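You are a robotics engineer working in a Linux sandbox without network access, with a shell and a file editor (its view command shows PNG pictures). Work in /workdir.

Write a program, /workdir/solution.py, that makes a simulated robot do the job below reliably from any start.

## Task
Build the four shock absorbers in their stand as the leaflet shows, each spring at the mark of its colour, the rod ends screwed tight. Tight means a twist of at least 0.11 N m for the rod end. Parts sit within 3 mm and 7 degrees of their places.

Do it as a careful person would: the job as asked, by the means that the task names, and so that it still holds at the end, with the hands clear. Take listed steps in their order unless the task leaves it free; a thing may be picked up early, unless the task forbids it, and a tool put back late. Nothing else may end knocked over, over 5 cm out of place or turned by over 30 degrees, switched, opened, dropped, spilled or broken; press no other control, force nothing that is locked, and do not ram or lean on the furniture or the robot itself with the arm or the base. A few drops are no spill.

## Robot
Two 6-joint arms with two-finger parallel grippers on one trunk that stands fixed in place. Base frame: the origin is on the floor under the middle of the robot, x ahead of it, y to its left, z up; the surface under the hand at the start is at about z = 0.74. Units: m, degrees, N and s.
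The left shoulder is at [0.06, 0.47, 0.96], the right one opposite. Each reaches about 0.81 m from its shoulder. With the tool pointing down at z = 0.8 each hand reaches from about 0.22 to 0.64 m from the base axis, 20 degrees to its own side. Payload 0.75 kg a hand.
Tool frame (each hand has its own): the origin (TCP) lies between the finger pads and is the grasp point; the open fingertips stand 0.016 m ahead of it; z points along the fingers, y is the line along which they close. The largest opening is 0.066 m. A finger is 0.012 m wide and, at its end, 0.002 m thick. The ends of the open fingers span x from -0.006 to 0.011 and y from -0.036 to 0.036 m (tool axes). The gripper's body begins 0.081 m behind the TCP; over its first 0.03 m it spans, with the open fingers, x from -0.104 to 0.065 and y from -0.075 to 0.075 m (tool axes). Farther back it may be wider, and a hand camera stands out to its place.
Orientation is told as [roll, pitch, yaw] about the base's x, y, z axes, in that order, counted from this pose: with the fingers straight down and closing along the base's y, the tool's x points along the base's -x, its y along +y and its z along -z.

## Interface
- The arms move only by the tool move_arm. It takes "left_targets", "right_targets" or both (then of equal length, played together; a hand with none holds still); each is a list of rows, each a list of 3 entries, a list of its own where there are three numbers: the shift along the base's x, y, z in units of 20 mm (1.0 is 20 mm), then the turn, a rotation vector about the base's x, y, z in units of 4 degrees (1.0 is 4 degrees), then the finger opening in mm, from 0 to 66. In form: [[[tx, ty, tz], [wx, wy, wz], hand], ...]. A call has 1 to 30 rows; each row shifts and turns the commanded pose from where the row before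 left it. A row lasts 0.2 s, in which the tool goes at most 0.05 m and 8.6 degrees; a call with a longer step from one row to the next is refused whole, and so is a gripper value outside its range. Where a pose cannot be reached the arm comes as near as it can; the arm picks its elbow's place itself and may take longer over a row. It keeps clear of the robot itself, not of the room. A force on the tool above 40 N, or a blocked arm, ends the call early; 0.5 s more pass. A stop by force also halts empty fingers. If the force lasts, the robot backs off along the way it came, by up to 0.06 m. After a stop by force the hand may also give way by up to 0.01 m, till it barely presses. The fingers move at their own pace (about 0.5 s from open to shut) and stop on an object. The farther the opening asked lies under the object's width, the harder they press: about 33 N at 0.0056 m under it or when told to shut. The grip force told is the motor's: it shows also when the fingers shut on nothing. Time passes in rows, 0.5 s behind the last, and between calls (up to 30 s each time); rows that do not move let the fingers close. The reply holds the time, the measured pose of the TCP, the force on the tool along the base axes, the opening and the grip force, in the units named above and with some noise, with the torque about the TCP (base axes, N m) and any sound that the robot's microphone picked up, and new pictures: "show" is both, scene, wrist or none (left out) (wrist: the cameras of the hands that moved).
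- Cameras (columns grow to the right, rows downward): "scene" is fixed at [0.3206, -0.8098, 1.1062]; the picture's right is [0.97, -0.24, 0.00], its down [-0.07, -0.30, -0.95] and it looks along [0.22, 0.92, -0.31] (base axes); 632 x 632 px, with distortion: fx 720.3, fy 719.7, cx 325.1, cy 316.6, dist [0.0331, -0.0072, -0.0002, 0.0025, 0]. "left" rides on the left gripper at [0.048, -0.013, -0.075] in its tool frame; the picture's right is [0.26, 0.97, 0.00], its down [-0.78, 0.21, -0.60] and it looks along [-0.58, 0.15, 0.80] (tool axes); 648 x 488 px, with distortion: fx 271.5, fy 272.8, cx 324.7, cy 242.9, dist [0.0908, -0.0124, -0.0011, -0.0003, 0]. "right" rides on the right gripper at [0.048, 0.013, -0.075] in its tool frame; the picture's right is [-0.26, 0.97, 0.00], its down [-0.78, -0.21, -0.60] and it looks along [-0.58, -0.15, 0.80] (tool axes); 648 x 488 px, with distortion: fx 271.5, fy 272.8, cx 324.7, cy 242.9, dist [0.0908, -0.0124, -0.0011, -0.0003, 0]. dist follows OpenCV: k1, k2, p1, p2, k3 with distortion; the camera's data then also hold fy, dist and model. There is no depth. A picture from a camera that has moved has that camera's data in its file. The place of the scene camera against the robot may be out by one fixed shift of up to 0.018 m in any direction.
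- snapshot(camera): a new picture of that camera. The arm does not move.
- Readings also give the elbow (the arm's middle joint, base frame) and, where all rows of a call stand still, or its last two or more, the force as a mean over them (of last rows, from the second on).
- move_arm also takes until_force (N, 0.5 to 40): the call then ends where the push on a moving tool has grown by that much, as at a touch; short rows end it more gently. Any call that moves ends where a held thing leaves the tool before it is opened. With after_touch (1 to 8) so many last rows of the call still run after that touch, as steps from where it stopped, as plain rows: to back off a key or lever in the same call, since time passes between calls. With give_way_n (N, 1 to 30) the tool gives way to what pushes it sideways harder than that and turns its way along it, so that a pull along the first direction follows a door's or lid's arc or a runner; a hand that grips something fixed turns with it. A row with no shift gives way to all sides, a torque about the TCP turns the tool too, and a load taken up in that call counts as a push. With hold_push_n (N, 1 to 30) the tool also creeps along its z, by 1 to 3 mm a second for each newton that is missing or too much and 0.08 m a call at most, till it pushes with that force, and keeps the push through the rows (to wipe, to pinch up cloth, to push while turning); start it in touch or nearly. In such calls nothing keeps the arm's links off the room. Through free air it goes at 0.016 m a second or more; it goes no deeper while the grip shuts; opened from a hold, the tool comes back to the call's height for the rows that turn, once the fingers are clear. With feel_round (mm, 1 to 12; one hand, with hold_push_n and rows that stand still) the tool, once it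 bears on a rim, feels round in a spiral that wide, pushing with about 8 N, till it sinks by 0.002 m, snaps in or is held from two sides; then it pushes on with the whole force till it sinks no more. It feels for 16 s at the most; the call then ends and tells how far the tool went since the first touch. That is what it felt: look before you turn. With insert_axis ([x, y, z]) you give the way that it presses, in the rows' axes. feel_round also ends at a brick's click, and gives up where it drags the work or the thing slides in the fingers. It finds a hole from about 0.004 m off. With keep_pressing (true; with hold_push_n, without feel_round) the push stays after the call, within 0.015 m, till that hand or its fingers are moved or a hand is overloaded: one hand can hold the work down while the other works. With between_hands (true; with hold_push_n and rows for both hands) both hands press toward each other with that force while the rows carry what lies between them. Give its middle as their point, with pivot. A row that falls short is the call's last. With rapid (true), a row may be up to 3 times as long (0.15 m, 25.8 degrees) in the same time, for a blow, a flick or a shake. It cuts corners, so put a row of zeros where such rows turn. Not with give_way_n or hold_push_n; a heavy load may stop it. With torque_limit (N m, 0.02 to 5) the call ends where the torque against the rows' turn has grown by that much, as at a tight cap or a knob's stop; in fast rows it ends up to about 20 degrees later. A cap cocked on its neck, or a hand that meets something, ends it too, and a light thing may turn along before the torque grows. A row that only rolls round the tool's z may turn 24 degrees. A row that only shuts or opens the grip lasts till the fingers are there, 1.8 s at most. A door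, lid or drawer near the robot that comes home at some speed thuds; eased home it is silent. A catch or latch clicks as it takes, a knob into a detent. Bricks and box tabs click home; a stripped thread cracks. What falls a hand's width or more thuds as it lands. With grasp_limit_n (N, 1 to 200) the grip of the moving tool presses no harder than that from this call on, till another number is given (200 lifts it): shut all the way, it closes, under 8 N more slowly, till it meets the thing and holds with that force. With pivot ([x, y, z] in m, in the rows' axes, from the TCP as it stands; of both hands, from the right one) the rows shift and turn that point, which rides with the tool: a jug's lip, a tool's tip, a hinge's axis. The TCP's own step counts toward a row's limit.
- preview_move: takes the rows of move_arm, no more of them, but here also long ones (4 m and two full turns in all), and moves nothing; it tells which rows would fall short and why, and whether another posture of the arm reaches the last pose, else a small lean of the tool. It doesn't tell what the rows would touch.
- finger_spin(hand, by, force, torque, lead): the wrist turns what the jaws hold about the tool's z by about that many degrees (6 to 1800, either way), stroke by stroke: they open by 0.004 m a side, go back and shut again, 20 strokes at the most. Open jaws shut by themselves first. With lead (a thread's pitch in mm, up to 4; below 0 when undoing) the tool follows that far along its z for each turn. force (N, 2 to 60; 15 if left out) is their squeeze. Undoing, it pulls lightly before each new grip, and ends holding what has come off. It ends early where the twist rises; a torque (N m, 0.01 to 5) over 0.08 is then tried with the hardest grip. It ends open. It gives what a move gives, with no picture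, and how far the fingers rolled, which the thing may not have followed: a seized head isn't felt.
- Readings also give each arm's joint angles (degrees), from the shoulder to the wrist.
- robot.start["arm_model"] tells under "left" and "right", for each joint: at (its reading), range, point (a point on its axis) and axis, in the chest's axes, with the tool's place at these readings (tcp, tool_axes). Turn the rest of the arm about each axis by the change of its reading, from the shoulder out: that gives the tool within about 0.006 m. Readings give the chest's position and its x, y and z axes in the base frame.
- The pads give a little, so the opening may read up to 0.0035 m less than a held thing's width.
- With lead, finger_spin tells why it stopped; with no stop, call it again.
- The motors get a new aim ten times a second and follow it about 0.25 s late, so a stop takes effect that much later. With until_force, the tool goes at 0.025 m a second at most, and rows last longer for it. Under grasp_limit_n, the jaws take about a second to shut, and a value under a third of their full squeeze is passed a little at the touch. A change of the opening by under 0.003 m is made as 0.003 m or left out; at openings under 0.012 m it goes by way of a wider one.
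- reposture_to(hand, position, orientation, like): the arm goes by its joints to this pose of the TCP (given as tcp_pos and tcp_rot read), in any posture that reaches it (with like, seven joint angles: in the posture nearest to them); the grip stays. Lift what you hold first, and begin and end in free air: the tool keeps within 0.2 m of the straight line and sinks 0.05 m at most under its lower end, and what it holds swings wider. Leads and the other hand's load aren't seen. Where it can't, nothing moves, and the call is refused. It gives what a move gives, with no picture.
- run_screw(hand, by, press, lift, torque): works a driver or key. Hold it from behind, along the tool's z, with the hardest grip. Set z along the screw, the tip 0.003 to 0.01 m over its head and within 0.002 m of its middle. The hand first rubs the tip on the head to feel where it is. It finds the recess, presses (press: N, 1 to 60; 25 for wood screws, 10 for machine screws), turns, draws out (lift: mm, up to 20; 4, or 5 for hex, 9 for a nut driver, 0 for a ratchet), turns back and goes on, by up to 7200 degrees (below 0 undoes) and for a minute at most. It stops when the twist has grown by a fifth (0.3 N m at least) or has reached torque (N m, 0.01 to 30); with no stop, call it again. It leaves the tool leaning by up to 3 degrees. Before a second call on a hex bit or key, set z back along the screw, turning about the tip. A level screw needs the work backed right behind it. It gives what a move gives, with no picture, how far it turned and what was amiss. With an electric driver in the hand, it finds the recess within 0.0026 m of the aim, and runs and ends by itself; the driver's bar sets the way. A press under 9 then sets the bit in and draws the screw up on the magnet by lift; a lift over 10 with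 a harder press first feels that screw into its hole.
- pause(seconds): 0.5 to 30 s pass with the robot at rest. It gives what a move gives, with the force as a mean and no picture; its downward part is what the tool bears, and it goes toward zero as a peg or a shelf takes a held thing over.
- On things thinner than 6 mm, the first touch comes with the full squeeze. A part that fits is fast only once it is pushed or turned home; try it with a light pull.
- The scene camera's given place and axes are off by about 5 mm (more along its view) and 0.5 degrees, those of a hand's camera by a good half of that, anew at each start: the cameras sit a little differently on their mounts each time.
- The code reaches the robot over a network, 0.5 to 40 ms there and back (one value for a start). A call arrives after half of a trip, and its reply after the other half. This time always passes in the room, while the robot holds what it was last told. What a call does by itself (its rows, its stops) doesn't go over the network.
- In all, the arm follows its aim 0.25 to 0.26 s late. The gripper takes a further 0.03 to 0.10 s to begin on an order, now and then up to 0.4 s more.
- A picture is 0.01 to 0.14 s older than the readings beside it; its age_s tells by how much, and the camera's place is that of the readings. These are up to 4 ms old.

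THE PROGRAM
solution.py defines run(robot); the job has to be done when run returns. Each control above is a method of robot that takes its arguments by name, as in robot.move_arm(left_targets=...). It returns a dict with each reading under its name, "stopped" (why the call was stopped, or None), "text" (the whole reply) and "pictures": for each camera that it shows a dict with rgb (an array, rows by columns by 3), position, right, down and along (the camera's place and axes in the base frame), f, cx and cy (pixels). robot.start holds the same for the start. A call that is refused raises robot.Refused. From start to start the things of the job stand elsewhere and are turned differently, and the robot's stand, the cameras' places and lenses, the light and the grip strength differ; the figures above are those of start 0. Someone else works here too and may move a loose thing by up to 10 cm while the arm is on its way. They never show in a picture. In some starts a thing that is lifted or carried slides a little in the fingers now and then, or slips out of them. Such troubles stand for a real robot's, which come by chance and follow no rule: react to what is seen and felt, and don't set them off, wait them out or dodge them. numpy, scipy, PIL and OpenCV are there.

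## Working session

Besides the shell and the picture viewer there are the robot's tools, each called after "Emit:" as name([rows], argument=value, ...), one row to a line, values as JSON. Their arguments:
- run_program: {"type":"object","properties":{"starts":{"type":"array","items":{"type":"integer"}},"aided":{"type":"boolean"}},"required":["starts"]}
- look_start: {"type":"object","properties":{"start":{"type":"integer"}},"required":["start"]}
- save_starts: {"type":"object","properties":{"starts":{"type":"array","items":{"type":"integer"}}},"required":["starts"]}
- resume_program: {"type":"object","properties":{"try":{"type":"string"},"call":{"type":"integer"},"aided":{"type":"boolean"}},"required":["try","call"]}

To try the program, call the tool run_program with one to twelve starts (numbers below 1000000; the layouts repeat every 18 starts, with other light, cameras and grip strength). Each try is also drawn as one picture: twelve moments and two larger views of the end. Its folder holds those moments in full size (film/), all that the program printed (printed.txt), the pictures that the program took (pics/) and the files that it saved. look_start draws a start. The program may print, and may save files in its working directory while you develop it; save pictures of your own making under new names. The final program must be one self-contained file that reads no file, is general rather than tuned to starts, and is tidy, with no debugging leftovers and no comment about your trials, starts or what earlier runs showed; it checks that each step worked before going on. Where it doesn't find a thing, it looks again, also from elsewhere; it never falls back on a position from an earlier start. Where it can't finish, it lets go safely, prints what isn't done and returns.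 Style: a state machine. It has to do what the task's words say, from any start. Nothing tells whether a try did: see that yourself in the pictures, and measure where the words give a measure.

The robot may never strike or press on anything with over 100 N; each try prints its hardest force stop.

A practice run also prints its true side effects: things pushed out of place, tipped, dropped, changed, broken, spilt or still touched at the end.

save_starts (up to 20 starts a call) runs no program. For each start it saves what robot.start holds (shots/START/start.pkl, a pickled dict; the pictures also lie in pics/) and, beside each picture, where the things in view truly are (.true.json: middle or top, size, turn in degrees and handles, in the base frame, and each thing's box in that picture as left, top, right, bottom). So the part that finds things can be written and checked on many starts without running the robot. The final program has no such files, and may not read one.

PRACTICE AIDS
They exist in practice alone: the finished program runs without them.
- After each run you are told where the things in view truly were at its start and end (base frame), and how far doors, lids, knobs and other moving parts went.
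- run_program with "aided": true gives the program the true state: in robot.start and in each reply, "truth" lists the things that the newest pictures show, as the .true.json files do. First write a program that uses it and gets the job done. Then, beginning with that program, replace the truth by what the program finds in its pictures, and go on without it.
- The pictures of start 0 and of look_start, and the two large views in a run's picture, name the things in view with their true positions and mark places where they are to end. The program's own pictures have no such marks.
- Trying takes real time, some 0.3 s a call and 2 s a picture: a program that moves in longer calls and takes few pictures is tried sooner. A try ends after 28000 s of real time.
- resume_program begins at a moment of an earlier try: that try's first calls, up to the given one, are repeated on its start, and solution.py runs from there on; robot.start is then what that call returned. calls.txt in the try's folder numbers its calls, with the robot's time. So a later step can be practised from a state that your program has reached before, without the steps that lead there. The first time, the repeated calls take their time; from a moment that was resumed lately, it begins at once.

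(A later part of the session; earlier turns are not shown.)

```bash
cd /workdir; cat src/00*.py src/10_geometry.py src/20_vision.py src/30_arm.py 2>/dev/null
```

```text
"""Build four shock absorbers in their stand.

Lengths are in mm, angles in degrees, poses are 4 x 4 matrices. The world frame sits on the board under
the middle of the stand: z up, y along the row of slots toward the red mark.
"""
import collections
import contextlib
import copy
import enum
import itertools

import cv2
import numpy as np
from scipy.spatial import ConvexHull
from scipy.spatial.transform import Rotation

cv2.setNumThreads(1)
UP = np.array([0.0, 0.0, 1.0])


# ---------------------------------------------------------------- geometry

def spin(axis, degrees):
    """Turn about the x, y or z axis (0, 1, 2); takes arrays of angles too."""
    angle = np.radians(np.asarray(degrees, float))
    pose = np.tile(np.eye(4), angle.shape + (1, 1))
    i, j = (axis + 1) % 3, (axis + 2) % 3
    pose[..., i, i] = pose[..., j, j] = np.cos(angle)
    pose[..., j, i] = np.sin(angle)
    pose[..., i, j] = -np.sin(angle)
    return pose


def rx(degrees):
    return spin(0, degrees)


def ry(degrees):
    return spin(1, degrees)


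def rz(degrees):
    return spin(2, degrees)


def shift(x, y, z):
    pose = np.eye(4)
    pose[:3, 3] = x, y, z
    return pose


def raised(pose, height):
    return shift(0, 0, height) @ pose


def inverse(pose):
    return np.linalg.inv(pose)


def carry(pose, points):
    """Points of a frame, given in that frame's parent."""
    return np.asarray(points, float) @ np.swapaxes(pose[..., :3, :3], -1, -2) + (
        pose[..., None, :3, 3] if pose.ndim > 2 else pose[:3, 3])


def twist(vector):
    """Pose from a shift and a rotation vector."""
    pose = shift(*vector[:3])
    pose[:3, :3] = cv2.Rodrigues(np.radians(np.asarray(vector[3:], float)))[0]
    return pose


def untwist(pose):
    turn = Rotation.from_matrix(pose[..., :3, :3].reshape(-1, 3, 3)).as_rotvec(degrees=True)
    return np.concatenate([pose[..., :3, 3], turn.reshape(pose.shape[:-2] + (3,))], -1)


def nudged(pose, vector):
    """The pose shifted, and turned about its own origin, along its parent's axes."""
    moved = twist(np.r_[0, 0, 0, vector[3:]]) @ pose
    moved[:3, 3] = pose[:3, 3] + vector[:3]
    return moved


def gap(start, end):
    """The vector that nudges one pose into the other."""
    vector = untwist(end @ inverse(start))
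    vector[..., :3] = end[..., :3, 3] - start[..., :3, 3]
    return vector


def length(vector):
    return np.linalg.norm(vector, axis=-1)


def unit(vector):
    return vector / np.maximum(length(vector), 1e-12)[..., None]


def angle_between(a, b):
    return np.degrees(np.arccos(np.clip((unit(a) * unit(b)).sum(-1), -1, 1)))


def yaw_of(vector):
    return np.degrees(np.arctan2(vector[1], vector[0]))


def box_corners(xs, ys, zs):
    return np.array(list(itertools.product(xs, ys, zs)), float)


def ring_points(radius, z, count):
    angle = np.arange(count) * 2 * np.pi / count
    return np.c_[radius * np.cos(angle), radius * np.sin(angle), np.full(count, float(z))]


class Solid:
    """A convex body, kept as the planes of its faces."""

    def __init__(self, corners, planes=None):
        self.corners = np.asarray(corners, float)
        self.planes = np.unique(ConvexHull(corners).equations.round(6), axis=0) if planes is None else planes

    def at(self, pose):
        return Solid(carry(pose, self.corners), self.planes @ inverse(pose))

    def distance(self, points):
        """Distance from the nearest face's plane; negative inside."""
        return (points @ self.planes[:, :3].T + self.planes[:, 3]).max(-1)

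    def hides(self, eye, points, margin):
        """Which lines of sight pass through the body grown by the margin."""
        room = margin - (self.planes[:, :3] @ eye + self.planes[:, 3])
        rate = (points - eye) @ self.planes[:, :3].T
        reach = room / np.where(abs(rate) < 1e-9, 1e-9, rate)
        enter = np.where(rate < 0, reach, 0).max(-1)
        leave = np.where(rate >= 0, reach, 1).min(-1)
        return np.maximum(enter, 0) < np.minimum(leave, 1)


def box(xs, ys, zs):
    return Solid(box_corners(xs, ys, zs))


def drum(radius, low, high, sides=16):
    return Solid(np.vstack([ring_points(radius, low, sides), ring_points(radius, high, sides)]))


# ---------------------------------------------------------------- pictures

def sample(image, pixels):
    """Interpolated values of an image at an array of (column, row) places."""
    flat = pixels.reshape(-1, 2).astype(np.float32)
    padded = np.resize(flat, (len(flat) // 1024 + 1, 1024, 2))
    values = cv2.remap(image, padded, None, cv2.INTER_LINEAR, borderMode=cv2.BORDER_REPLICATE)
    return values.reshape((-1,) + image.shape[2:])[:len(flat)].reshape(pixels.shape[:-1] + image.shape[2:])


class View:
    """A picture, the pose of its camera, and the bodies known to be in the way."""

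    def __init__(self, picture, pose, screens=()):
        self.rgb = np.asarray(picture["rgb"])[..., :3].astype(np.float32)
        self.focal = np.array([picture["f"], picture.get("fy", picture["f"])])
        self.centre = np.array([picture["cx"], picture["cy"]])
        self.lens = np.array(picture.get("dist", [0, 0, 0, 0, 0]), float)
        self.pose = pose
        self.screens = list(screens)
        self.sighted = False

    @property
    def eye(self):
        return self.pose[:3, 3]

    def move_to(self, pose):
        """Correct the camera's pose; the screens ride along."""
        change = pose @ inverse(self.pose)
        self.screens = [screen.at(change) for screen in self.screens]
        self.pose = pose

    def project(self, points):
        local = (points - self.eye) @ self.pose[:3, :3]
        depth = np.maximum(local[..., 2], 1e-3)
        x, y = np.clip(local[..., 0] / depth, -2, 2), np.clip(local[..., 1] / depth, -2, 2)
        k1, k2, p1, p2, k3 = self.lens
        r2 = np.minimum(x * x + y * y, 3.0)
        scale = 1 + r2 * (k1 + r2 * (k2 + r2 * k3))
        u = x * scale + 2 * p1 * x * y + p2 * (r2 + 2 * x * x)
        v = y * scale + 2 * p2 * x * y + p1 * (r2 + 2 * y * y)
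        return np.stack([u, v], -1) * self.focal + self.centre

    def rays(self, pixels):
        matrix = np.array([[self.focal[0], 0, self.centre[0]], [0, self.focal[1], self.centre[1]], [0, 0, 1]])
        flat = cv2.undistortPointsIter(np.array(pixels, float).reshape(-1, 1, 2), matrix, self.lens, None, None,
                                       (cv2.TERM_CRITERIA_COUNT, 20, 0)).reshape(-1, 2)
        return np.c_[flat, np.ones(len(flat))] @ self.pose[:3, :3].T

    def on_level(self, pixels, z):
        rays = self.rays(pixels)
        return self.eye + rays * (z - self.eye[2]) / np.minimum(rays[:, 2:], -1e-3)

    def shows(self, points, others=(), margin=1.0):
        """Which points lie in the picture with nothing known in front of them."""
        pixels = self.project(points)
        seen = ((pixels > 3) & (pixels < np.array(self.rgb.shape[1::-1]) - 4)).all(-1)
        for solid, room in [(solid, 0.7) for solid in self.screens] + [(solid, margin) for solid in others]:
            seen[seen] = ~solid.hides(self.eye, points[seen], room)
        return seen


class Outline:
    """Points on a body's edges, with the edge's direction, its outer side, and the change of colour across it.

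    The colour is a weighting of red, green and blue that rises outward; all zeros stands for any change.
    """

    def __init__(self, points, along, outward, colour):
        self.points, self.along, self.outward, self.colour = (
            np.array(np.broadcast_to(np.asarray(a, float), np.shape(points))) for a in (points, along, outward, colour))

    def __getitem__(self, keep):
        return Outline(self.points[keep], self.along[keep], self.outward[keep], self.colour[keep])

    def __len__(self):
        return len(self.points)

    def at(self, pose):
        turn = pose[:3, :3].T
        return Outline(carry(pose, self.points), self.along @ turn, self.outward @ turn, self.colour)

    @staticmethod
    def join(pieces):
        return Outline(*(np.vstack([getattr(piece, field) for piece in pieces])
                         for field in ("points", "along", "outward", "colour")))

    @staticmethod
    def line(start, end, count, outward, colour):
        start, end = np.array(start, float), np.array(end, float)
        return Outline(np.linspace(start, end, count + 2)[1:-1], unit(end - start), outward, colour)

    @staticmethod
    def rectangle(xs, ys, z, counts, colour):
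        return Outline.join(
            [Outline.line((x, ys[0], z), (x, ys[1], z), counts[0], (side, 0, 0), colour) for x, side in zip(xs, (-1, 1))]
            + [Outline.line((xs[0], y, z), (xs[1], y, z), counts[1], (0, side, 0), colour) for y, side in zip(ys, (-1, 1))])

    def traced(self, view):
        """Pixels, and unit vectors along and across the edge in the picture."""
        pixels = view.project(self.points)
        along = unit(view.project(self.points + 0.1 * self.along) - pixels)
        across = along[:, ::-1] * [1, -1]
        side = ((view.project(self.points + 0.1 * self.outward) - pixels) * across).sum(1)
        return pixels, along, across * np.where(side < 0, -1, 1)[:, None]


ANY = np.zeros(3)
LIGHTER = np.full(3, 0.5)
DARKER = -LIGHTER
EDGE_STEP = 0.5


def edge_profiles(view, outline, radius):
    """Strength of the expected edge at offsets across each outline point."""
    pixels, along, across = outline.traced(view)
    offsets = np.arange(-radius - 1.5, radius + 1.51, EDGE_STEP)
    places = pixels[:, None] + across[:, None] * offsets[:, None]
    profile = sum(sample(view.rgb, places + k * along[:, None]) for k in (-1, 0, 1)) / 3
    change = profile[:, 2:] - profile[:, :-2]
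    signed = (change * outline.colour[:, None]).sum(2)
    strength = np.where(outline.colour.any(1)[:, None], signed, length(change))
    return pixels, across, offsets[1:-1], strength


def find_edges(view, outline, radius, weakest=4.0):
    """The edge nearest each outline point: where it is, the way across it, and whether there is one."""
    pixels, across, offsets, strength = edge_profiles(view, outline, radius)
    before, here, after = strength[:, :-2], strength[:, 1:-1], strength[:, 2:]
    peaks = np.where((here >= before) & (here >= after) & (here > weakest), np.sqrt(abs(here)), 0)
    rows = np.arange(len(pixels))
    best = np.argmax(peaks * np.exp(-0.5 * (offsets[1:-1] / radius) ** 2), 1)
    a, b, c = before[rows, best], here[rows, best], after[rows, best]
    offset = offsets[1:-1][best] + EDGE_STEP * np.clip((a - c) / (2 * (a - 2 * b + c) - 1e-9), -1, 1)
    return pixels + across * offset[:, None], across, peaks[rows, best] > 0


def edge_slopes(view, points, across, pivot):
    """Pixels across the edge for each mm and degree by which the body is nudged."""
    pixels = view.project(points)
    slope = np.stack([((view.project(points + 0.01 * e) - pixels) * across).sum(1) / 0.01 for e in np.eye(3)], 1)
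    return np.hstack([slope, np.radians(np.cross(points - pivot, slope))])


class Fit:
    """A pose, its covariance as a nudge, and how many outline points were looked for and found."""

    def __init__(self, pose, spread, sought=0, found=0):
        self.pose, self.sought, self.found = pose, sought, found
        self.spread = np.diag(np.square(spread)) if np.ndim(spread) == 1 else spread

    @property
    def share(self):
        return self.found / max(self.sought, 1)

    def merit(self):
        return self.found * self.share


EDGE_NOISE = 0.7
TURN_DAMPING = np.diag([0, 0, 0, 0.06, 0.06, 0.06, 0])


def fit_outline(view, outline_at, guess, radii, weakest=4.0, swell=0.01):
    """Pull a pose onto the picture's edges, in ever narrower searches; outline_at gives the visible outline.

    Blur may move all edges outward or inward alike, by about swell pixels.
    """
    prior = np.diag(np.full(7, swell ** -2.0))
    prior[:6, :6] = np.linalg.inv(guess.spread)
    pose, growth, weight, miss, outline = guess.pose, 0.0, prior, np.zeros(0), ()
    for radius in radii:
        outline = outline_at(pose)
        if len(outline) < 6:
            return Fit(guess.pose, guess.spread)
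        targets, across, present = find_edges(view, outline, radius, weakest)
        own = carry(inverse(pose), outline.points[present])
        targets, across = targets[present], across[present]
        for scale in (radius / 2, radius / 3, radius / 4, radius / 4):
            points = carry(pose, own)
            miss = ((targets - view.project(points)) * across).sum(1) - growth
            slopes = np.c_[edge_slopes(view, points, across, pose[:3, 3]), np.ones(len(points))]
            trust = 1 / (1 + (miss / scale) ** 2) / max(EDGE_NOISE, scale) ** 2
            weight = prior + slopes.T @ (slopes * trust[:, None])
            pull = slopes.T @ (miss * trust) + prior @ np.r_[gap(pose, guess.pose), -growth]
            step = np.linalg.solve(weight + TURN_DAMPING, pull)
            pose, growth = nudged(pose, step[:6]), growth + step[6]
    close = max(0.8, 0.45 * view.focal[0] / length(pose[:3, 3] - view.eye))
    return Fit(pose, np.linalg.inv(weight)[:6, :6], len(outline), int((abs(miss) < close).sum()))


# ---------------------------------------------------------------- arms

SHOULDER = (60.0, 470.0, 960.0)
ELBOW = (59.5, 0.0, 300.0)
FOREARM, HAND = 300.0, 199.7
JOINT_LOW = np.array([-170.0, -95, 30, -168, 10, -170])
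JOINT_HIGH = np.array([170.0, 67.5, 170, 168, 120, 170])
COMMAND_LOW = np.array([-174.0, -103, 16, -174, 3, -174])
COMMAND_HIGH = np.array([174.0, 69.5, 177, 174, 125, 174])
SAG = np.array([0, 1.25, 1.1, 6.0, 7.0, 0])
FRICTION = np.array([0.12, 0.8, 0.46, 0.2, 0.26, 0.15])
RUN_UP = np.array([0.3, 0.9, 0.5, 0.45, 0.45, 0.4])
ROW_SHIFT, ROW_TURN, ROW_ROLL, CALL_ROWS = 45.0, 8.0, 23.0, 30
WIDEST = 66.0
NOMINAL_MOUNT = np.array([[-0.2560, -0.7756, -0.5770, 48.3], [0.9667, -0.2055, -0.1527, 12.8],
                          [-0.0005, -0.5969, 0.8023, -74.7], [0, 0, 0, 1]])
FINGER_TIP = 15.9
PAD_POINT = (4.0, 0.0, 12.0)
FINGER_BLADE = Solid([(-0.7, 0, FINGER_TIP), (9.5, 0, FINGER_TIP), (-0.7, 2, FINGER_TIP), (9.5, 2, FINGER_TIP),
                      (15.4, 2.5, -15), (15.4, 15.1, -15), (-13, 15, -15), (-28, 6, -58), (-28, 24, -58),
                      (24, 5, -58), (24, 24, -58)])
FINGER_KNUCKLE = drum(10.5, 6.3, 28.5, 12).at(shift(16.2, 0, -48) @ rx(-90))
FINGER_ROOT = box((-20, 20), (12, 45), (-62, -54))
MIRROR = np.diag([1.0, -1, 1, 1])
HAND_BODY = [box((-32, 30), (-75, 75), (-100, -60)), box((28, 66), (-25, 25), (-97, -75)),
             Solid([(x, y, z) for x, z in ((-100, -98), (-110, -120), (-65, -139), (-30, -135), (-30, -115))
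                    for y in (-25, 25)]), box((-36, 36), (-38, 38), (-225, -100))]
TRUNK_EDGE = np.array([174.0, 840.0])


def finger_solids(opening):
    return [solid.at(side @ shift(0, opening / 2, 0))
            for side in (np.eye(4), MIRROR) for solid in (FINGER_BLADE, FINGER_KNUCKLE, FINGER_ROOT)]


HAND_POINTS = np.vstack([(solid.corners[:, None] + solid.corners).reshape(-1, 3) / 2 for solid in HAND_BODY]
< truncated lines 376-409 >
...p.clip(rest[..., 2, 2], -1, 1))),
                     sign * np.degrees(np.arctan2(rest[..., 2, 1], -rest[..., 2, 0]))], -1)


def weight_levers(sign, joints):
    """Lever of the arm's own weight on each joint, in m of the hand's weight."""
    shoulder, elbow, wrist, tool = links(sign, joints)
    s, e, w = shoulder[..., :3, 3], elbow[..., :3, 3], wrist[..., :3, 3]
    hand, fore, upper = w + 90 * tool[..., :3, 2], (e + w) / 2, (s + e) / 2

    def lever(point, origin, axis):
        return (np.cross(point - origin, -UP) * axis).sum(-1) / 1000

    pitch = shoulder[..., :3, 1]
    none = np.zeros(s.shape[:-1])
    return np.stack([none, lever(hand, s, pitch) + 0.9 * lever(fore, s, pitch) + 0.8 * lever(upper, s, pitch),
                     lever(hand, e, pitch) + 0.9 * lever(fore, e, pitch), sign * lever(hand, w, elbow[..., :3, 2]),
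                     lever(hand, w, wrist[..., :3, 1]), none], -1)


def hanging(heading, tilt, roll=0):
    """Tool orientation with the fingers tilted from straight down toward the heading."""
    return rz(heading) @ ry(180 - np.asarray(tilt)) @ rz(roll)


class Calibration:
    """Where the tool truly is for given joint readings, learnt from the camera's views of the stand.

    The unknowns are the joints' offsets, their give under the arm's weight, the base's place and the tool's.
    """
    DOUBT = np.array([1.5, 1.5, 1.5, 4, 4, 3] + [0.01, 1.5, 1.5, 4, 4, 0.01]
                     + [40, 40, 3, 0.15, 0.15, 1.5] + [1.5, 1.5, 2.5, 0.3, 0.3, 0.3])

    def __init__(self, sign, base):
        self.sign, self.base = sign, base
        self.values = np.zeros(len(self.DOUBT))
        self.sightings = []

    @property
    def shoulder(self):
        return (twist(self.values[12:18]) @ self.base @ links(self.sign, np.zeros(6))[0])[:3, 3]

    def tool(self, joints, values=None):
        values = self.values if values is None else values
        true = joints + values[:6] + values[6:12] * weight_levers(self.sign, joints)
        return twist(values[12:18]) @ self.base @ links(self.sign, true)[3] @ twist(values[18:])

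    def joints(self, tool):
        values = self.values
        true = joints_for(self.sign, inverse(twist(values[12:18]) @ self.base) @ tool @ inverse(twist(values[18:])))
        read = true - values[:6]
        for _ in range(2):
            read = true - values[:6] - values[6:12] * weight_levers(self.sign, read)
        return read

    def reframe(self, change):
        """Carry all that is known over into a new world frame."""
        place = twist(self.values[12:18])
        self.base = inverse(place) @ change @ place @ self.base
        self.sightings = [(joints, change @ tool, spread) for joints, tool, spread in self.sightings]

    def learn(self, joints, tool, spread):
        """Add a measured tool pose; sightings from postures like this one count the most."""
        self.sightings = self.sightings[:8] + self.sightings[8:][-30:] + [(joints, tool, spread)]
        postures, tools, spreads = (np.array(column) for column in zip(*self.sightings))
        far = 1 - np.exp(-length((postures - joints) * [1, 1, 1, 0.4, 0.4, 0.4]) / 25)
        slack = (0.15 + 0.55 * far)[:, None] * [1, 1, 1, 0.3, 0.3, 0.3]
        whiten = np.linalg.inv(np.linalg.cholesky(spreads + slack[:, None] ** 2 * np.eye(6)))

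        def misses(values):
            return (whiten @ gap(self.tool(postures, values), tools)[..., None])[..., 0]

        for step in range(3 if len(postures) < 8 else 1):
            miss = misses(self.values)
            trust = np.repeat(1 / (1 + (length(miss) / 6) ** 2), 6) if len(postures) > 3 else np.ones(miss.size)
            slopes = np.stack([(miss - misses(self.values + 0.01 * e)).ravel() / 0.01
                               for e in np.eye(len(self.values))], 1)
            weight = slopes.T @ (slopes * trust[:, None]) + np.diag(self.DOUBT ** -2.0)
            self.values = self.values + np.linalg.solve(
                weight, slopes.T @ (miss.ravel() * trust) - self.values / self.DOUBT ** 2)


class Blocked(Exception):
    """The robot ended a move early."""


class Arm:
    """One arm, moved in the world frame with the lag of its joints made good."""

    def __init__(self, robot, name, base):
        self.robot, self.name = robot, name
        self.sign = 1 if name == "right" else -1
        self.model = Calibration(self.sign, base)
        self.mount = NOMINAL_MOUNT if self.sign > 0 else MIRROR @ NOMINAL_MOUNT @ np.diag([-1.0, 1, 1, 1])
        self.mount_found = False
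        self.trim = np.zeros((2, 6))
        self.asked = WIDEST
        self.wood = None
        self.read(robot.start)
        self.command = self.joints.copy()

    def read(self, reply):
        self.reply = reply
        pose = shift(*np.array(reply[self.name + "_tcp_pos"]) * 1000)
        pose[:3, :3] = Rotation.from_euler("xyz", reply[self.name + "_tcp_rot"], degrees=True).as_matrix()
        self.joints = joints_for(self.sign, pose @ ry(180))
        if np.isnan(self.joints).any():
            self.joints = np.delete(reply[self.name + "_joint angles"], 2)
        self.opening = reply[self.name + "_grip_width"] * 1000
        self.torque = -np.dot(reply[self.name + "_moment"], (pose @ ry(180))[:3, 2])

    @property
    def tool(self):
        return self.model.tool(self.joints)

    def can_reach(self, joints):
        return ((joints > JOINT_LOW) & (joints < JOINT_HIGH)).all(-1)

    def trunk_room(self, joints):
        """Room to spare between the hand and the robot's own cross bar."""
        points = carry(links(self.sign, joints)[3], HAND_POINTS)
        return length(np.maximum(points[..., ::2] - TRUNK_EDGE, 0)).min(-1) - 14

    def reposture(self, joints):
        """Go by the robot's own planner, after which the commanded pose is known exactly."""
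        pose = links(self.sign, joints)[3] @ ry(180)
        angles = Rotation.from_matrix(pose[:3, :3]).as_euler("xyz", degrees=True)
        self.read(self.robot.reposture_to(hand=self.name, position=(pose[:3, 3] / 1000).tolist(),
                                          orientation=angles.tolist(), like=np.insert(joints, 2, 0).tolist()))
        self.command = np.array(joints, float)

    def resync(self, command):
        """State the command anew, since the robot's own may have drifted from the sum of the rows."""
        with contextlib.suppress(self.robot.Refused):
            self.reposture(np.clip(command, COMMAND_LOW, COMMAND_HIGH))

    def lag(self, joints, way):
        """How far the command has to lead a joint that is moving the given way."""
        return way * FRICTION - SAG * weight_levers(self.sign, joints) + np.where(way > 0, *self.trim)

    def resting_command(self, joints):
        """The command in the middle of the joints' friction, at which the arm does not creep."""
        return joints + (self.lag(joints, 1) + self.lag(joints, -1)) / 2

    def follow(self, path, rest=0, picture=False, gain=0.4, **options):
        """Lead the joints along a path, one row to each of its points."""
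        commands, reached, lead = [self.command], self.joints.copy(), self.command - self.joints
        way = np.zeros(6)
        for joints in path:
            moving = abs(joints - reached) > 0.02
            way = np.where(moving, np.sign(joints - reached), way)
            reached = np.where(moving, joints, reached)
            commands.append(reached + np.where(way == 0, lead, self.lag(reached, way)))
        commands[1:] = np.clip(commands[1:], COMMAND_LOW, COMMAND_HIGH)
        self.play(np.array(commands), rest, picture, **options)
        surprise = (self.command - self.joints - self.lag(self.joints, way)) * abs(way)
        surprise /= max(1.0, abs(surprise).max() / 0.8)
        self.trim = np.clip(self.trim + gain * surprise * np.where([way > 0, way < 0], 1, 0.6), -0.8, 0.8)

    def play(self, commands, rest, picture=False, **options):
        """Send commanded joint angles as rows, split where a row would be too long."""
        poses = links(self.sign, commands)[3]
        steps = gap(poses[:-1], poses[1:]) if len(poses) > 1 else np.zeros((0, 6))
        rows = []
        for step in steps:
            pieces = int(max(length(step[:3]) / 49.5, length(step[3:]) / 8.5)) + 1
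            rows += [[(step[:3] / pieces / 20).tolist(), (step[3:] / pieces / 4).tolist(), self.asked]] * pieces
        rows += [[[0, 0, 0], [0, 0, 0], self.asked]] * rest
        self.command = commands[-1]
        if len(steps):
            options.setdefault("give_way_n", 30)
        self.send(rows, picture, **options)

    def send(self, rows, picture=False, **options):
        for first in range(0, len(rows), CALL_ROWS):
            if picture and first + CALL_ROWS >= len(rows):
                options["show"] = "wrist"
            self.read(self.robot.move_arm(**{self.name + "_targets": rows[first:first + CALL_ROWS]}, **options))
            if self.reply["stopped"]:
                self.command = self.joints + self.lag(self.joints, np.ones(6)) - FRICTION
                raise Blocked(self.reply["stopped"])
            if self.name + " hand out of reach" in self.reply["text"]:
                self.command = self.joints + self.lag(self.joints, np.ones(6)) - FRICTION
                raise Blocked("out of reach")

    def paced(self, path, fastest=1.0):
        """A finely divided joint path resampled to rows that start and end gently."""
        poses = links(self.sign, path)[3]
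        steps = gap(poses[:-1], poses[1:])
        cost = np.maximum.reduce([length(steps[:, :3]) / ROW_SHIFT, length(steps[:, 3:]) / ROW_TURN,
                                  abs(np.diff(path, axis=0)).max(1) / 12]) / fastest
        clock = np.r_[0, np.cumsum(cost + 1e-9)]
        rows = np.r_[0.45, np.ones(max(int(np.ceil(clock[-1] - 1.2)), 0)), 0.55, 0.2]
        ticks = np.cumsum(rows) / rows.sum() * clock[-1]
        return np.stack([np.interp(ticks, clock, column) for column in path.T], 1)

    def straight(self, goal, start=None):
        """Joint path that takes the tool straight to a pose."""
        start = self.tool if start is None else start
        vector = gap(start, goal)
        count = int(max(length(vector[:3]) / 5, length(vector[3:]) / 2)) + 2
        return self.model.joints(np.array([nudged(start, vector * t) for t in np.linspace(0, 1, count)]))

    def slide(self, goal, speed=15.0, **options):
        """Move the tool straight to a pose, by about so many mm a row."""
        path = self.straight(goal)
        if np.isnan(path).any():
            raise Blocked("out of reach")
        self.follow(self.paced(path, speed / ROW_SHIFT), **options)

    def land(self, goal, point=(0, 0, 0), tolerance=0.4):
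        """Put a point of the tool where it is in the goal pose.

        Every try ends with each joint moving as it will in a descent, so that its friction repeats itself.
        """
        joints = self.model.joints(goal)
        way = np.where(self.model.joints(raised(goal, -5)) > joints, 1.0, -1.0)
        if np.isnan(joints).any():
            raise Blocked("out of reach")
        for attempt in range(6):
            if attempt % 3 == 0:
                self.resync(self.command)
            self.follow([joints - way * RUN_UP * share for share in (1, 1, 0.4, 0.1, 0)], rest=1, gain=0.7 if attempt else 0.9)
            error = carry(self.tool, point) - carry(goal, point)
            if length(error[:2]) < tolerance * (1 + 0.25 * attempt) and abs(error[2]) < 1.2 + 0.4 * attempt:
                return
        if length(error * [1, 1, 0.4]) > 2:
            raise Blocked("the hand does not get to its place")

    def sink(self, depth, speed=2.0, **options):
        """Go straight down with the joints' lag left as it is; gives how far the tool really went."""
        start = self.tool
        rows = int(np.ceil(abs(depth) / speed))
        path = self.model.joints(np.array([raised(start, -step) for step in np.linspace(0, depth, rows + 1)]))
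        if np.isnan(path).any():
            raise Blocked("out of reach")
        self.play(np.clip(self.command + path - path[0], COMMAND_LOW, COMMAND_HIGH), 1, **options)
        return start[2, 3] - self.tool[2, 3]

    def descend(self, goal, rise, point=PAD_POINT):
        """Come straight down on a pose from so far above it, and stay there."""
        for tolerance in (2.7, 3.3, 4.5):
            self.slide(raised(goal, rise + 2), 12)
            self.land(raised(goal, rise), point, 0.5)
            for _ in range(3):
                left = self.tool[2, 3] - goal[2, 3]
                if left < 0.7 or self.sink(left, 3) < 0.2 * left:
                    break
            self.relax()
            error = carry(self.tool, point) - carry(goal, point)
            if max(0.9 * length(error[:2]), abs(error[2])) < tolerance:
                return
        raise Blocked("the hand does not get to its place")

    def relax(self):
        self.play(np.array([self.command, self.resting_command(self.joints)]), 0)

    def roll(self, degrees, rest=0):
        """Turn the last joint alone, clockwise as the tool looks."""
        count = int(abs(degrees) / ROW_ROLL) + 1
        turn = links(self.sign, self.command)[3][:3, 2] * degrees / count / 4
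        self.command = self.command + np.r_[np.zeros(5), self.sign * degrees]
        self.send([[[0, 0, 0], turn.tolist(), self.asked]] * count + [[[0, 0, 0], [0, 0, 0], self.asked]] * rest,
                  give_way_n=30)

    def grip(self, opening, force=None):
        self.asked = float(np.clip(opening, 0, WIDEST))
        options = {"grasp_limit_n": force} if force else {}
        self.play(self.command[None], 1, **options)

    def view(self):
        """The hand camera's picture that came with the last reply, or a new one."""
        picture = (self.reply.get("pictures") or {}).get(self.name)
        if picture is None:
            self.play(self.command[None], 1, True)
            picture = self.reply["pictures"][self.name]
        tool = self.tool
        return View(picture, tool @ self.mount, [solid.at(tool) for solid in finger_solids(self.opening)])

    def find_mount(self):
        """Measure where the camera sits on the hand by the outline of the open fingers, unless that is known."""
        if self.mount_found:
            return
        outline, own = finger_outline(self.opening), self.view()
        colours = own.rgb
        own.pose, own.screens, own.rgb = self.mount, [], 60 * np.log(colours + 20)

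        def visible(pose):
            placed = outline.at(pose @ shift(*-self.mount[:3, 3]))
            return placed[own.shows(placed.points)]

        fit = fit_outline(own, visible, Fit(shift(*self.mount[:3, 3]), [4, 4, 4, 0.3, 0.3, 0.3]), (24, 20, 12, 6, 3), 8)
        own.rgb = colours
        fit = fit_outline(own, visible, Fit(fit.pose, [2, 2, 2, 0.3, 0.3, 0.3]), (2, 2))
        if fit.found > 50:
            self.mount, self.mount_found = inverse(fit.pose @ shift(*-self.mount[:3, 3])) @ self.mount, True
```

```bash
cd /workdir; sed -n 34,72p src/30_arm.py; cat src/40_stand.py src/45_shapes.py src/50_parts.py
```

```text
HAND_POINTS = np.vstack([(solid.corners[:, None] + solid.corners).reshape(-1, 3) / 2 for solid in HAND_BODY]
                        + [solid.corners for solid in finger_solids(WIDEST)[::3]])
HAND_POINTS = np.unique(HAND_POINTS, axis=0)


def finger_outline(opening):
    half = Outline.join([
        Outline.line((-0.72, 0.08, FINGER_TIP), (-20.8, 5.55, -40), 26, (-1, -1, 0), LIGHTER),
        Outline.line((0.5, 0.08, FINGER_TIP), (8.5, 0.08, FINGER_TIP), 7, (0, -1, 0.5), LIGHTER),
        Outline.line((9.5, 0.58, FINGER_TIP), (15.4, 15.1, -15), 18, (1, 0.5, 1), LIGHTER)]).at(shift(0, opening / 2, 0))
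    return Outline.join([half, half.at(MIRROR)])


def links(sign, joints):
    """Frames of the shoulder, the elbow, the wrist and the tool in the base frame."""
    q = np.moveaxis(np.asarray(joints, float), -1, 0)
    shoulder = shift(SHOULDER[0], -sign * SHOULDER[1], SHOULDER[2]) @ rz(sign * q[0]) @ ry(q[1])
    elbow = shoulder @ shift(*ELBOW) @ ry(q[2])
    wrist = elbow @ shift(0, 0, FOREARM) @ rz(sign * q[3]) @ ry(q[4])
    return shoulder, elbow, wrist, wrist @ rz(sign * q[5]) @ shift(0, 0, HAND)


def joints_for(sign, tool):
    """Joint angles, elbow up and wrist bent forward, for tool poses in the base frame; NaN out of reach."""
    wrist = tool[..., :3, 3] - HAND * tool[..., :3, 2] - [SHOULDER[0], -sign * SHOULDER[1], SHOULDER[2]]
    upper, crank = np.hypot(ELBOW[0], ELBOW[2]), np.arctan2(ELBOW[0], ELBOW[2])
    cosine = (length(wrist) ** 2 - upper ** 2 - FOREARM ** 2) / (2 * upper * FOREARM)
    bend = np.arccos(np.where(abs(cosine) <= 1, cosine, np.nan))
    waist = np.degrees(np.arctan2(wrist[..., 1], wrist[..., 0]))
    lift = np.degrees(np.arctan2(length(wrist[..., :2]), wrist[..., 2]) - crank
                      - np.arctan2(FOREARM * np.sin(bend), upper + FOREARM * cosine))
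    elbow = np.degrees(bend + crank)
    rest = ry(-lift - elbow) @ rz(-waist) @ tool
    return np.stack([sign * waist, lift, elbow, sign * np.degrees(np.arctan2(rest[..., 1, 2], rest[..., 0, 2])),
                     np.degrees(np.arccos(np.clip(rest[..., 2, 2], -1, 1))),
                     sign * np.degrees(np.arctan2(rest[..., 2, 1], -rest[..., 2, 0]))], -1)

# ---------------------------------------------------------------- the stand

BOARD_HEIGHT = 749.0
PLATE_TOP, BLOCK_TOP = 8.2, 20.8
SLOTS = (-72.0, -24.0, 24.0, 72.0)
LABEL_X, LABEL_Y = (-38.75, -21.6), (6.0, 90.0)
STAND_BLOCK = box((-17.45, 17.45), (-97.5, 97.5), (0, BLOCK_TOP))
STAND_PLATE = box((-41.1, 40.8), (-103.9, 103.9), (0, PLATE_TOP))
STAND_OUTLINE = Outline.join(
    [Outline.rectangle(LABEL_X, LABEL_Y, PLATE_TOP, (28, 8), (0, 0.5, 0.5)),
     Outline.rectangle(LABEL_X, (-LABEL_Y[1], -LABEL_Y[0]), PLATE_TOP, (28, 8), (0, 0, 1)),
     Outline.rectangle((-41.1, 40.8), (-103.9, 103.9), PLATE_TOP, (40, 16), (0, 0, -1)),
     Outline.rectangle((-17.45, 17.45), (-97.5, 97.5), BLOCK_TOP, (40, 8), DARKER)]
    + [Outline.rectangle((-4.1, 4.1), (y - 6.55, y + 6.55), BLOCK_TOP, (5, 3), LIGHTER) for y in SLOTS])


def search_labels(view, reach, turns, sizes):
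    """Match the red and the yellow mark against the picture laid flat; gives the stand's pose."""
    cell = 2.0
    smooth = cv2.GaussianBlur(view.rgb, (0, 0), 1) + 8
    red = np.clip(np.log(smooth[..., 0] / smooth[..., 1]) - 0.3, 0, 0.8)
    yellow = np.clip(np.log(smooth[..., 1] / smooth[..., 2]) - 0.6, 0, 0.8) * (red < 0.2)
    ticks = np.arange(-reach - 120, reach + 121, cell)
    grid = np.stack(np.meshgrid(ticks, ticks, [PLATE_TOP], indexing="ij"), -1)[:, :, 0]
    pixels = view.project(grid)
    inside = ((pixels > 0) & (pixels < view.rgb.shape[1::-1])).all(-1)
    flats = [sample(layer, pixels) * inside for layer in (red, yellow)]
    ticks = np.arange(-120, 121, cell)
    patch = np.stack(np.meshgrid(ticks, ticks, [0], indexing="ij"), -1)[:, :, 0]
    best = (-np.inf, None)
    for turn, size in itertools.product(turns, sizes):
        own = carry(rz(-turn), patch) / size
        scores = []
        for flat, side in zip(flats, (1, -1)):
            outside = np.maximum(abs(own[..., 0] - np.mean(LABEL_X)) - np.ptp(LABEL_X) / 2,
                                 abs(side * own[..., 1] - np.mean(LABEL_Y)) - np.ptp(LABEL_Y) / 2)
            inner, rim = outside < 0, (outside > 1) & (outside < 8)
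            kernel = (inner / inner.sum() - rim / rim.sum()).astype(np.float32)
            scores.append(cv2.matchTemplate(flat.astype(np.float32), kernel, cv2.TM_CCORR))
        score = np.minimum(*scores) + 0.5 * sum(scores)
        i, j = np.unravel_index(np.argmax(score), score.shape)
        if score[i, j] > best[0]:
            place = np.array([i * cell - reach, j * cell - reach, 0])
            best = (score[i, j], shift(*(view.eye + (place - view.eye) / size)) @ rz(turn))
    return best[1]


def fit_stand(view, guess, radii, others=()):
    def visible(pose):
        outline = STAND_OUTLINE.at(pose)
        outline = outline[~STAND_BLOCK.at(pose).hides(view.eye, outline.points, -0.2)]
        return outline[view.shows(outline.points, others, 2.0)]

    return fit_outline(view, visible, guess, radii)


def sight_stand(arm, view, guess, radii, least, others=()):
    """Take the camera's pose from the stand's edges, if at least so many points show, and teach it to the arm."""
    fit = fit_stand(view, guess, radii, others)
    change = gap(guess.pose, fit.pose)
    if fit.found < least or fit.share < 0.4 or change @ np.linalg.solve(guess.spread, change) > 16:
        return
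    tool = inverse(fit.pose) @ view.pose @ inverse(arm.mount)
    lever = np.eye(6)
    lever[:3, 3:] = np.radians(np.cross(np.eye(3), tool[:3, 3])).T
    arm.model.learn(arm.joints, tool, 4 * lever @ fit.spread @ lever.T)
    view.move_to(arm.tool @ arm.mount)
    view.sighted = True


def stand_slide(view, others):
    """How the stand has slid on the board, if a view shows that it has."""
    guesses = (np.eye(4), search_labels(view, 110, np.arange(-15, 16, 5), (1.0,)))
    fit = max((fit_stand(view, Fit(guess, [8, 8, 1, 0.3, 0.3, 4]), (10, 8, 6, 4, 2.5, 2), others) for guess in guesses),
              key=Fit.merit)
    slide, slots = shift(*fit.pose[:2, 3], 0) @ rz(yaw_of(fit.pose[:3, 0])), box_corners([0], SLOTS, [0])
    return slide if fit.merit() > 70 and length(carry(slide, slots) - slots).max() > 1.3 else None

# ---------------------------------------------------------------- shapes of parts

EDGE_COLOURS = {"dark": LIGHTER, "blue": (0.8, 0, -0.5), "red": (-0.6, 1, 0), "yellow": (-0.35, -0.35, 1.1)}


def fill(canvas, corners, tone):
    cv2.fillConvexPoly(canvas, cv2.convexHull(np.int32(corners * 16)), tone, cv2.LINE_8, 4)


def circle_outline(radius, z, count, colour):
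    points = ring_points(radius, z, count)
    radial = ring_points(1, 0, count)
    return Outline(points, np.cross(UP, radial), radial, colour)


class Round:
    """A round piece along the z axis of its own pose: painted or bare steel, bored, or with a brass ring."""

    def __init__(self, radius, low, high, pose=np.eye(4), bore=0.0, ring=0.0, painted=True, open_face=None):
        self.radius, self.ends, self.pose, self.bore, self.ring = radius, (low, high), pose, bore, ring
        self.painted, self.open_face, self.backward = painted, open_face, inverse(pose)
        self.middle = carry(pose, (0, 0, (low + high) / 2))
        self.rims = carry(pose, np.vstack([ring_points(r, z, 20) for r in (radius, bore or ring) for z in self.ends]))

    def draw(self, canvas, cells, eye):
        rims = cells(self.rims).astype(np.float32).reshape(4, -1, 2)
        layer = np.zeros(canvas.shape, np.uint8)
        fill(layer, rims[:2].reshape(-1, 2), 1)
        if self.bore:
            area, hole = cv2.intersectConvexConvex(cv2.convexHull(rims[2]), cv2.convexHull(rims[3]))
            if area > 4:
                fill(layer, hole[:, 0] * 0.9 + hole[:, 0].mean(0) * 0.1, 0)
        canvas[layer > 0] = self.painted
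        if self.ring:
            fill(canvas, rims[2 + int(carry(self.backward, eye)[2] > 0)], 0)

    def blocks(self, eye, points):
        """Which lines of sight meet the piece, before the points or behind them."""
        origin = carry(self.backward, eye)
        ways = carry(self.backward, points) - origin
        span = np.sort((np.array(self.ends)[:, None] - origin[2]) / (ways[:, 2] + 1e-9), 0)
        nearest = np.clip(-(ways[:, :2] @ origin[:2]) / (ways[:, :2] ** 2).sum(1), *span)
        radii = length(origin[:2] + np.vstack([span, nearest])[..., None] * ways[:, :2])
        return (radii[2] < self.radius) & (radii.max(0) >= self.bore)

    def edges(self, eye, colour):
        """Edges that may lie on the silhouette, and edges on the face that is toward the eye."""
        eye = carry(self.backward, eye)
        colour = colour if self.painted else ANY
        count = int(self.radius * 4) + 8
        rims = [circle_outline(self.radius, z, count, colour) for z in self.ends]
        outer = rims + [circle_outline(self.bore, z, int(self.bore * 3) + 4, colour) for z in self.ends if self.bore > 3]
        if length(eye[:2]) > self.radius + 1:
            spread = np.degrees(np.arccos(self.radius / length(eye[:2])))
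            for side in (-spread, spread):
                foot = carry(rz(side), unit(eye * [1, 1, 0])) * self.radius
                outer.append(Outline.line(foot + UP * self.ends[0], foot + UP * self.ends[1],
                                          int((self.ends[1] - self.ends[0]) / 1.6), unit(foot), colour))
        inner, near = [], int(eye[2] > np.mean(self.ends))
        if abs(unit(eye - UP * self.ends[near])[2]) > 0.3:
            if self.ring:
                inner.append(circle_outline(self.ring, self.ends[near], 16, (-1, -0.5, 0)))
            if self.open_face == near:
                crease = circle_outline(self.radius, self.ends[near], count, (0, 0, -1))
                inner += [crease[(unit(eye - crease.points) * crease.outward).sum(1) > 0.2],
                          circle_outline(self.bore, self.ends[near], 16, (0, 0, 1))]
        return Outline.join(outer).at(self.pose), [outline.at(self.pose) for outline in inner]


class Body:
    """A shape made of round pieces."""
    faintest = 0.8

    def __init__(self, *pieces):
        self.pieces = pieces
        painted = np.vstack([piece.rims for piece in pieces if piece.painted])
        self.middle = (painted.min(0) + painted.max(0)) / 2
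        self.reach = length(painted - self.middle).max()

    def draw(self, canvas, cells, eye):
        for piece in sorted(self.pieces, key=lambda piece: -length(piece.middle - eye)):
            piece.draw(canvas, cells, eye)

    @staticmethod
    def soften(image):
        return cv2.GaussianBlur(image, (0, 0), 0.8)

    def outline(self, eye, colour):
        outer, inner = zip(*(piece.edges(eye, colour) for piece in self.pieces))
        outer = Outline.join(outer)
        across = unit(np.cross(outer.along, outer.points - eye))
        free = [~np.any([piece.blocks(eye, outer.points + side * across) for piece in self.pieces], 0)
                for side in (0.15, -0.15)]
        outer.outward = across * np.where(free[0], 1, -1)[:, None]
        return Outline.join([outer[free[0] != free[1]]] + sum(inner, []))


class Coil:
    """A helix whose end turns are wound close."""
    faintest = 0.4

    def __init__(self, radius, height, wire, turns, closed):
        angle = np.linspace(0, turns, 60 * turns + 1)
        z = wire / 2 + np.interp(angle, [0, closed, turns - closed, turns],
                                 [0, closed * wire, height - wire - closed * wire, height - wire])
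        self.line = np.c_[radius * np.cos(2 * np.pi * angle), radius * np.sin(2 * np.pi * angle), z]
        self.wire, self.middle = wire, np.array([0, 0, height / 2])
        self.reach = length(self.line - self.middle).max()

    def draw(self, canvas, cells, eye):
        cv2.polylines(canvas, [np.int32(cells(self.line[::3]) * 16)], False, 1.0, 1, cv2.LINE_8, 4)

    @staticmethod
    def soften(image):
        return np.minimum(2.5 * cv2.GaussianBlur(image, (0, 0), 2.0), 1)

    def outline(self, eye, colour):
        """The edges of the wire that have no other turn right beside them."""
        points, along = self.line[::2], unit(np.gradient(self.line, axis=0))[::2]
        across = unit(np.cross(along, points - eye))
        both = Outline.join([Outline(points + side * across * self.wire / 2, along, side * across, colour)
                             for side in (1, -1)])
        wire = self.line - eye
        ways = unit(both.points + 0.7 * both.outward - eye)
        return both[((wire ** 2).sum(1) - (ways @ wire.T) ** 2).min(1) > (self.wire / 2 + 0.45) ** 2]

# ---------------------------------------------------------------- the bench

BOARD_X, BOARD_Y = (-186.0, 140.0), (-300.0, 300.0)
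TABLE_X, TABLE_Y, TABLE_TOP = (-230.0, 230.0), (-600.0, 600.0), -9.0
PEGS = [(65.6, -135.0 - 48 * i) for i in range(4)]
PINS = [(-94.4, -135.0 - 48 * i) for i in range(4)]
RACK_X, RACK_Y, RACK_HEIGHT = (-21.0, 7.5), [135.0 + 48 * i for i in range(4)], 17.0
RACK = box((RACK_X[0] - 3, RACK_X[1] + 3), (RACK_Y[0] - 17, RACK_Y[-1] + 17), (0, 10))
LEAFLET = Solid([(x, y, z) for x, z in ((186, TABLE_TOP), (400, TABLE_TOP), (290, 280)) for y in (-225, 225)])
TOY = box((160, 400), (255, 480), (TABLE_TOP, 120))


def ground_at(points, margin=0.0):
    """Height of the board or the table under the points."""
    x, y = points[..., 0], points[..., 1]
    on_board = (x > BOARD_X[0] - margin) & (x < BOARD_X[1] + margin) & (abs(y) < BOARD_Y[1] + margin)
    return np.where(on_board, 0.0, TABLE_TOP)


def ball_chain(start, end, radius):
    """A rod as a row of balls (x, y, z, radius), which is how obstacles are kept."""
    count = int(length(np.subtract(end, start)) / max(radius, 4)) + 2
    return np.c_[np.linspace(start, end, count), np.full(count, radius)]


def upright_chain(low, high, radius):
    return ball_chain((0, 0, low), (0, 0, high), radius)


def balls_at(pose, balls):
    return np.c_[carry(pose, balls[:, :3]), balls[:, 3]]


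FIXED_BALLS = np.vstack(
    [ball_chain((x, -90, 12), (x, 90, 12), 9.5) for x in (-9, 9)]
    + [ball_chain((x, -98, 1), (x, 98, 1), 7.5) for x in (-35, 35)]
    + [[(x, y, 5.5, 9)] for x, y in PEGS] + [[(x, y, 3, 2)] for x, y in PINS]
    + [ball_chain((x, RACK_Y[0] - 13, 3), (x, RACK_Y[-1] + 13, 3), 5) for x in RACK_X]
    + [[(x, y + side, 12, 2.5)] for x in RACK_X for y in RACK_Y for side in (-11, 11)])


# ---------------------------------------------------------------- kinds of parts

PAD = np.array([(-0.7, 0, FINGER_TIP), (9.5, 0, FINGER_TIP), (15.4, 0, -15), (-11.8, 0, -15)])
TIP_ROOM = 1.0
LEANS = np.array([-54, -47, -40, -33, -26, -18, -10, 0, 10, 18, 26, 33, 40, 47, 54])


def pads_around(tilt, camera_above, dip):
    """Pose of a tilted tool whose pads are centred on the origin and reach that far below it."""
    turned = hanging(0, tilt, 180 * camera_above)
    corners = carry(turned, PAD)
    sides = np.roll(corners, 1, 0) - corners
    level = corners[:, 2].min() + dip
    share = (level - corners[:, 2]) / (sides[:, 2] + 1e-9)
    crossings = (corners[:, 0] + share * sides[:, 0])[(share >= 0) & (share <= 1)]
    return shift(-crossings.mean(), 0, -level) @ turned


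class Rest:
    """A way in which a part lies on a flat top; the headings are those that look different.

    The part is taken at the contact height of its axis, which is lift above the top, with pads that
    reach dip below that and may be banked about the axis. A part that looks alike from all sides may be
    taken from any of them.
    """

    def __init__(self, tilt, lift, contact, dip, headings=(0,), roll=0, banks=(0,)):
        self.lift, self.contact, self.dip, self.headings = lift, contact, dip, headings
        self.standing, self.round = tilt % 180 == 0, len(headings) == 1
        self.pose = shift(0, 0, lift) @ ry(tilt) @ rz(roll) @ shift(0, 0, -contact)
        leans = LEANS[LEANS >= 0] if self.round else LEANS
        self.pads = np.array([rx(bank) @ pads_around(lean, above, dip)
                              for bank in banks for lean in leans for above in (0, 1)])
        self.holds = inverse(self.pose) @ raised(self.pads, lift)


class Kind:
    """A kind of part. Its frame has the origin under its foot and z up, as it stands in the finished job.

    Heights in the stand: seat is where the foot ends, entry where it first meets something narrow.
    A part that bears within the slack above its seat is on.
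    """

    def __init__(self, name, paints, shape, height, width, seat, entry, slack, squeeze, balls, rests, reversible=False):
        self.name, self.paints, self.shape, self.height, self.width = name, paints, shape, height, width
        self.seat, self.entry, self.slack, self.squeeze = seat, entry, slack, squeeze
        self.balls, self.rests, self.reversible = balls, rests, reversible


def eye_at(height):
    return Round(6, -3.5, 3.5, shift(0, 0, height) @ ry(90), ring=3.5)


DAMPER = Kind(
    "damper", ("blue",),
    Body(eye_at(6), Round(4.5, 9, 12.5), Round(12, 12.5, 22.5), Round(8.65, 22.5, 58, painted=False),
         Round(6.2, 58, 62, painted=False), Round(1.8, 62, 105, painted=False)),
    height=105, width=17.3, seat=9.5, entry=21.0, slack=3, squeeze=25,
    balls=np.vstack([[(0, 0, 6, 6)], np.c_[ring_points(7, 17.5, 8), np.full(8, 5.6)],
                     upright_chain(27, 54, 9), upright_chain(63, 103, 2)]),
    rests=[Rest(94.8, 10.3, 43, 6, range(0, 360, 15), banks=(0, 8, -8, 16, -16))])
COLLAR = Kind(
    "collar", ("dark",), Body(Round(12, 0, 9, bore=9.5)),
    height=9, width=24.0, seat=32.0, entry=70.0, slack=3, squeeze=14,
    balls=np.c_[ring_points(8, 4.5, 8), np.full(8, 5.0)],
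    rests=[Rest(0, 5, 5, 4.0), Rest(90, 12, 4.5, 4, range(0, 180, 15))], reversible=True)
SPRING = Kind(
    "spring", ("red", "yellow"), Coil(10.35, 58, 1.3, 10, 0.93),
    height=58, width=23.0, seat=41.0, entry=70.0, slack=14, squeeze=12, balls=upright_chain(9, 49, 12.5),
    rests=[Rest(0, 42, 42, 7), Rest(90, 11.5, 42, 6, range(0, 180, 12))], reversible=True)
CUP = Kind(
    "cup", ("blue",), Body(Round(9, 0, 7, bore=2.25, open_face=0), Round(12, 7, 14, bore=2.25, open_face=1)),
    height=14, width=24.0, seat=93.0, entry=115.0, slack=3, squeeze=16,
    balls=np.c_[ring_points(6, 8, 8), np.full(8, 6.6)],
    rests=[Rest(0, 10.5, 10.5, 5.5), Rest(62, 12.2, 10.5, 4.5, range(0, 360, 20)), Rest(180, 4.5, 9.5, 3.6)])
ROD_END = Kind(
    "rod end", ("dark",), Body(Round(5, 0, 12.5), eye_at(18)),
    height=24, width=12.0, seat=111.5, entry=115.0, slack=1.75, squeeze=20, balls=upright_chain(4, 18, 6),
    rests=[Rest(0, 18, 18, 8, range(0, 180, 30)), Rest(97, 5.5, 7.5, 4.4, range(0, 360, 15)),
           Rest(86.8, 5.4, 7.5, 4.4, range(0, 360, 15), roll=90)])
KINDS = (DAMPER, COLLAR, SPRING, CUP, ROD_END)
SHOCK_TOP = DAMPER.seat + DAMPER.height


def paint_for(kind, slot):
    return kind.paints[0 if slot > 0 else -1]


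class Part:
    """A part and its pose; rest tells how it lies on the bench, and is None in the hand or the stand."""

    def __init__(self, kind, paint, pose, rest=None):
        self.kind, self.paint, self.pose, self.rest = kind, paint, pose, rest
        self.sureness = 1.0

    def at(self, pose):
        return Part(self.kind, self.paint, pose, self.rest)

    @property
    def middle(self):
        return carry(self.pose, self.kind.shape.middle)

    @property
    def tilt(self):
        return angle_between(self.pose[:3, 2], UP)

    @property
    def racked(self):
        """Whether this is a damper in the rack, which holds it level and square with its eye flat."""
        body = carry(self.pose, 45 * UP) * [1, 1, 0]
        return self.kind is DAMPER and RACK.distance(body) < 1 and self.pose[0, 2] > 0.98

    @property
    def balls(self):
        return balls_at(self.pose, self.kind.balls)

    @property
    def solid(self):
        return drum(self.kind.width / 2, 0, self.kind.height, 8).at(self.pose)

    @property
    def sides(self):
        """The part, and the same part seen end for end where either end may become its foot."""
        either = self.kind.reversible and not self.rest.standing
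        return [self] + [self.at(self.pose @ shift(0, 0, self.kind.height) @ rx(180))] * either

    def grasps(self, turns):
        """Tool poses, by turn and lean, that take the resting part with the pads upright and off the ground."""
        rest = self.rest
        contact = carry(self.pose, UP * rest.contact)
        ground = ground_at(contact + ring_points(self.kind.width / 2, 0, 8)).max()
        contact[2] = max(contact[2], ground + rest.dip + TIP_ROOM)
        along = (self.pose @ inverse(rest.pose))[:2, 0] if rest.standing else self.pose[:2, 2]
        return (shift(*contact) @ rz(yaw_of(along) + (turns if rest.round else turns[:1])))[:, None] @ rest.pads
```

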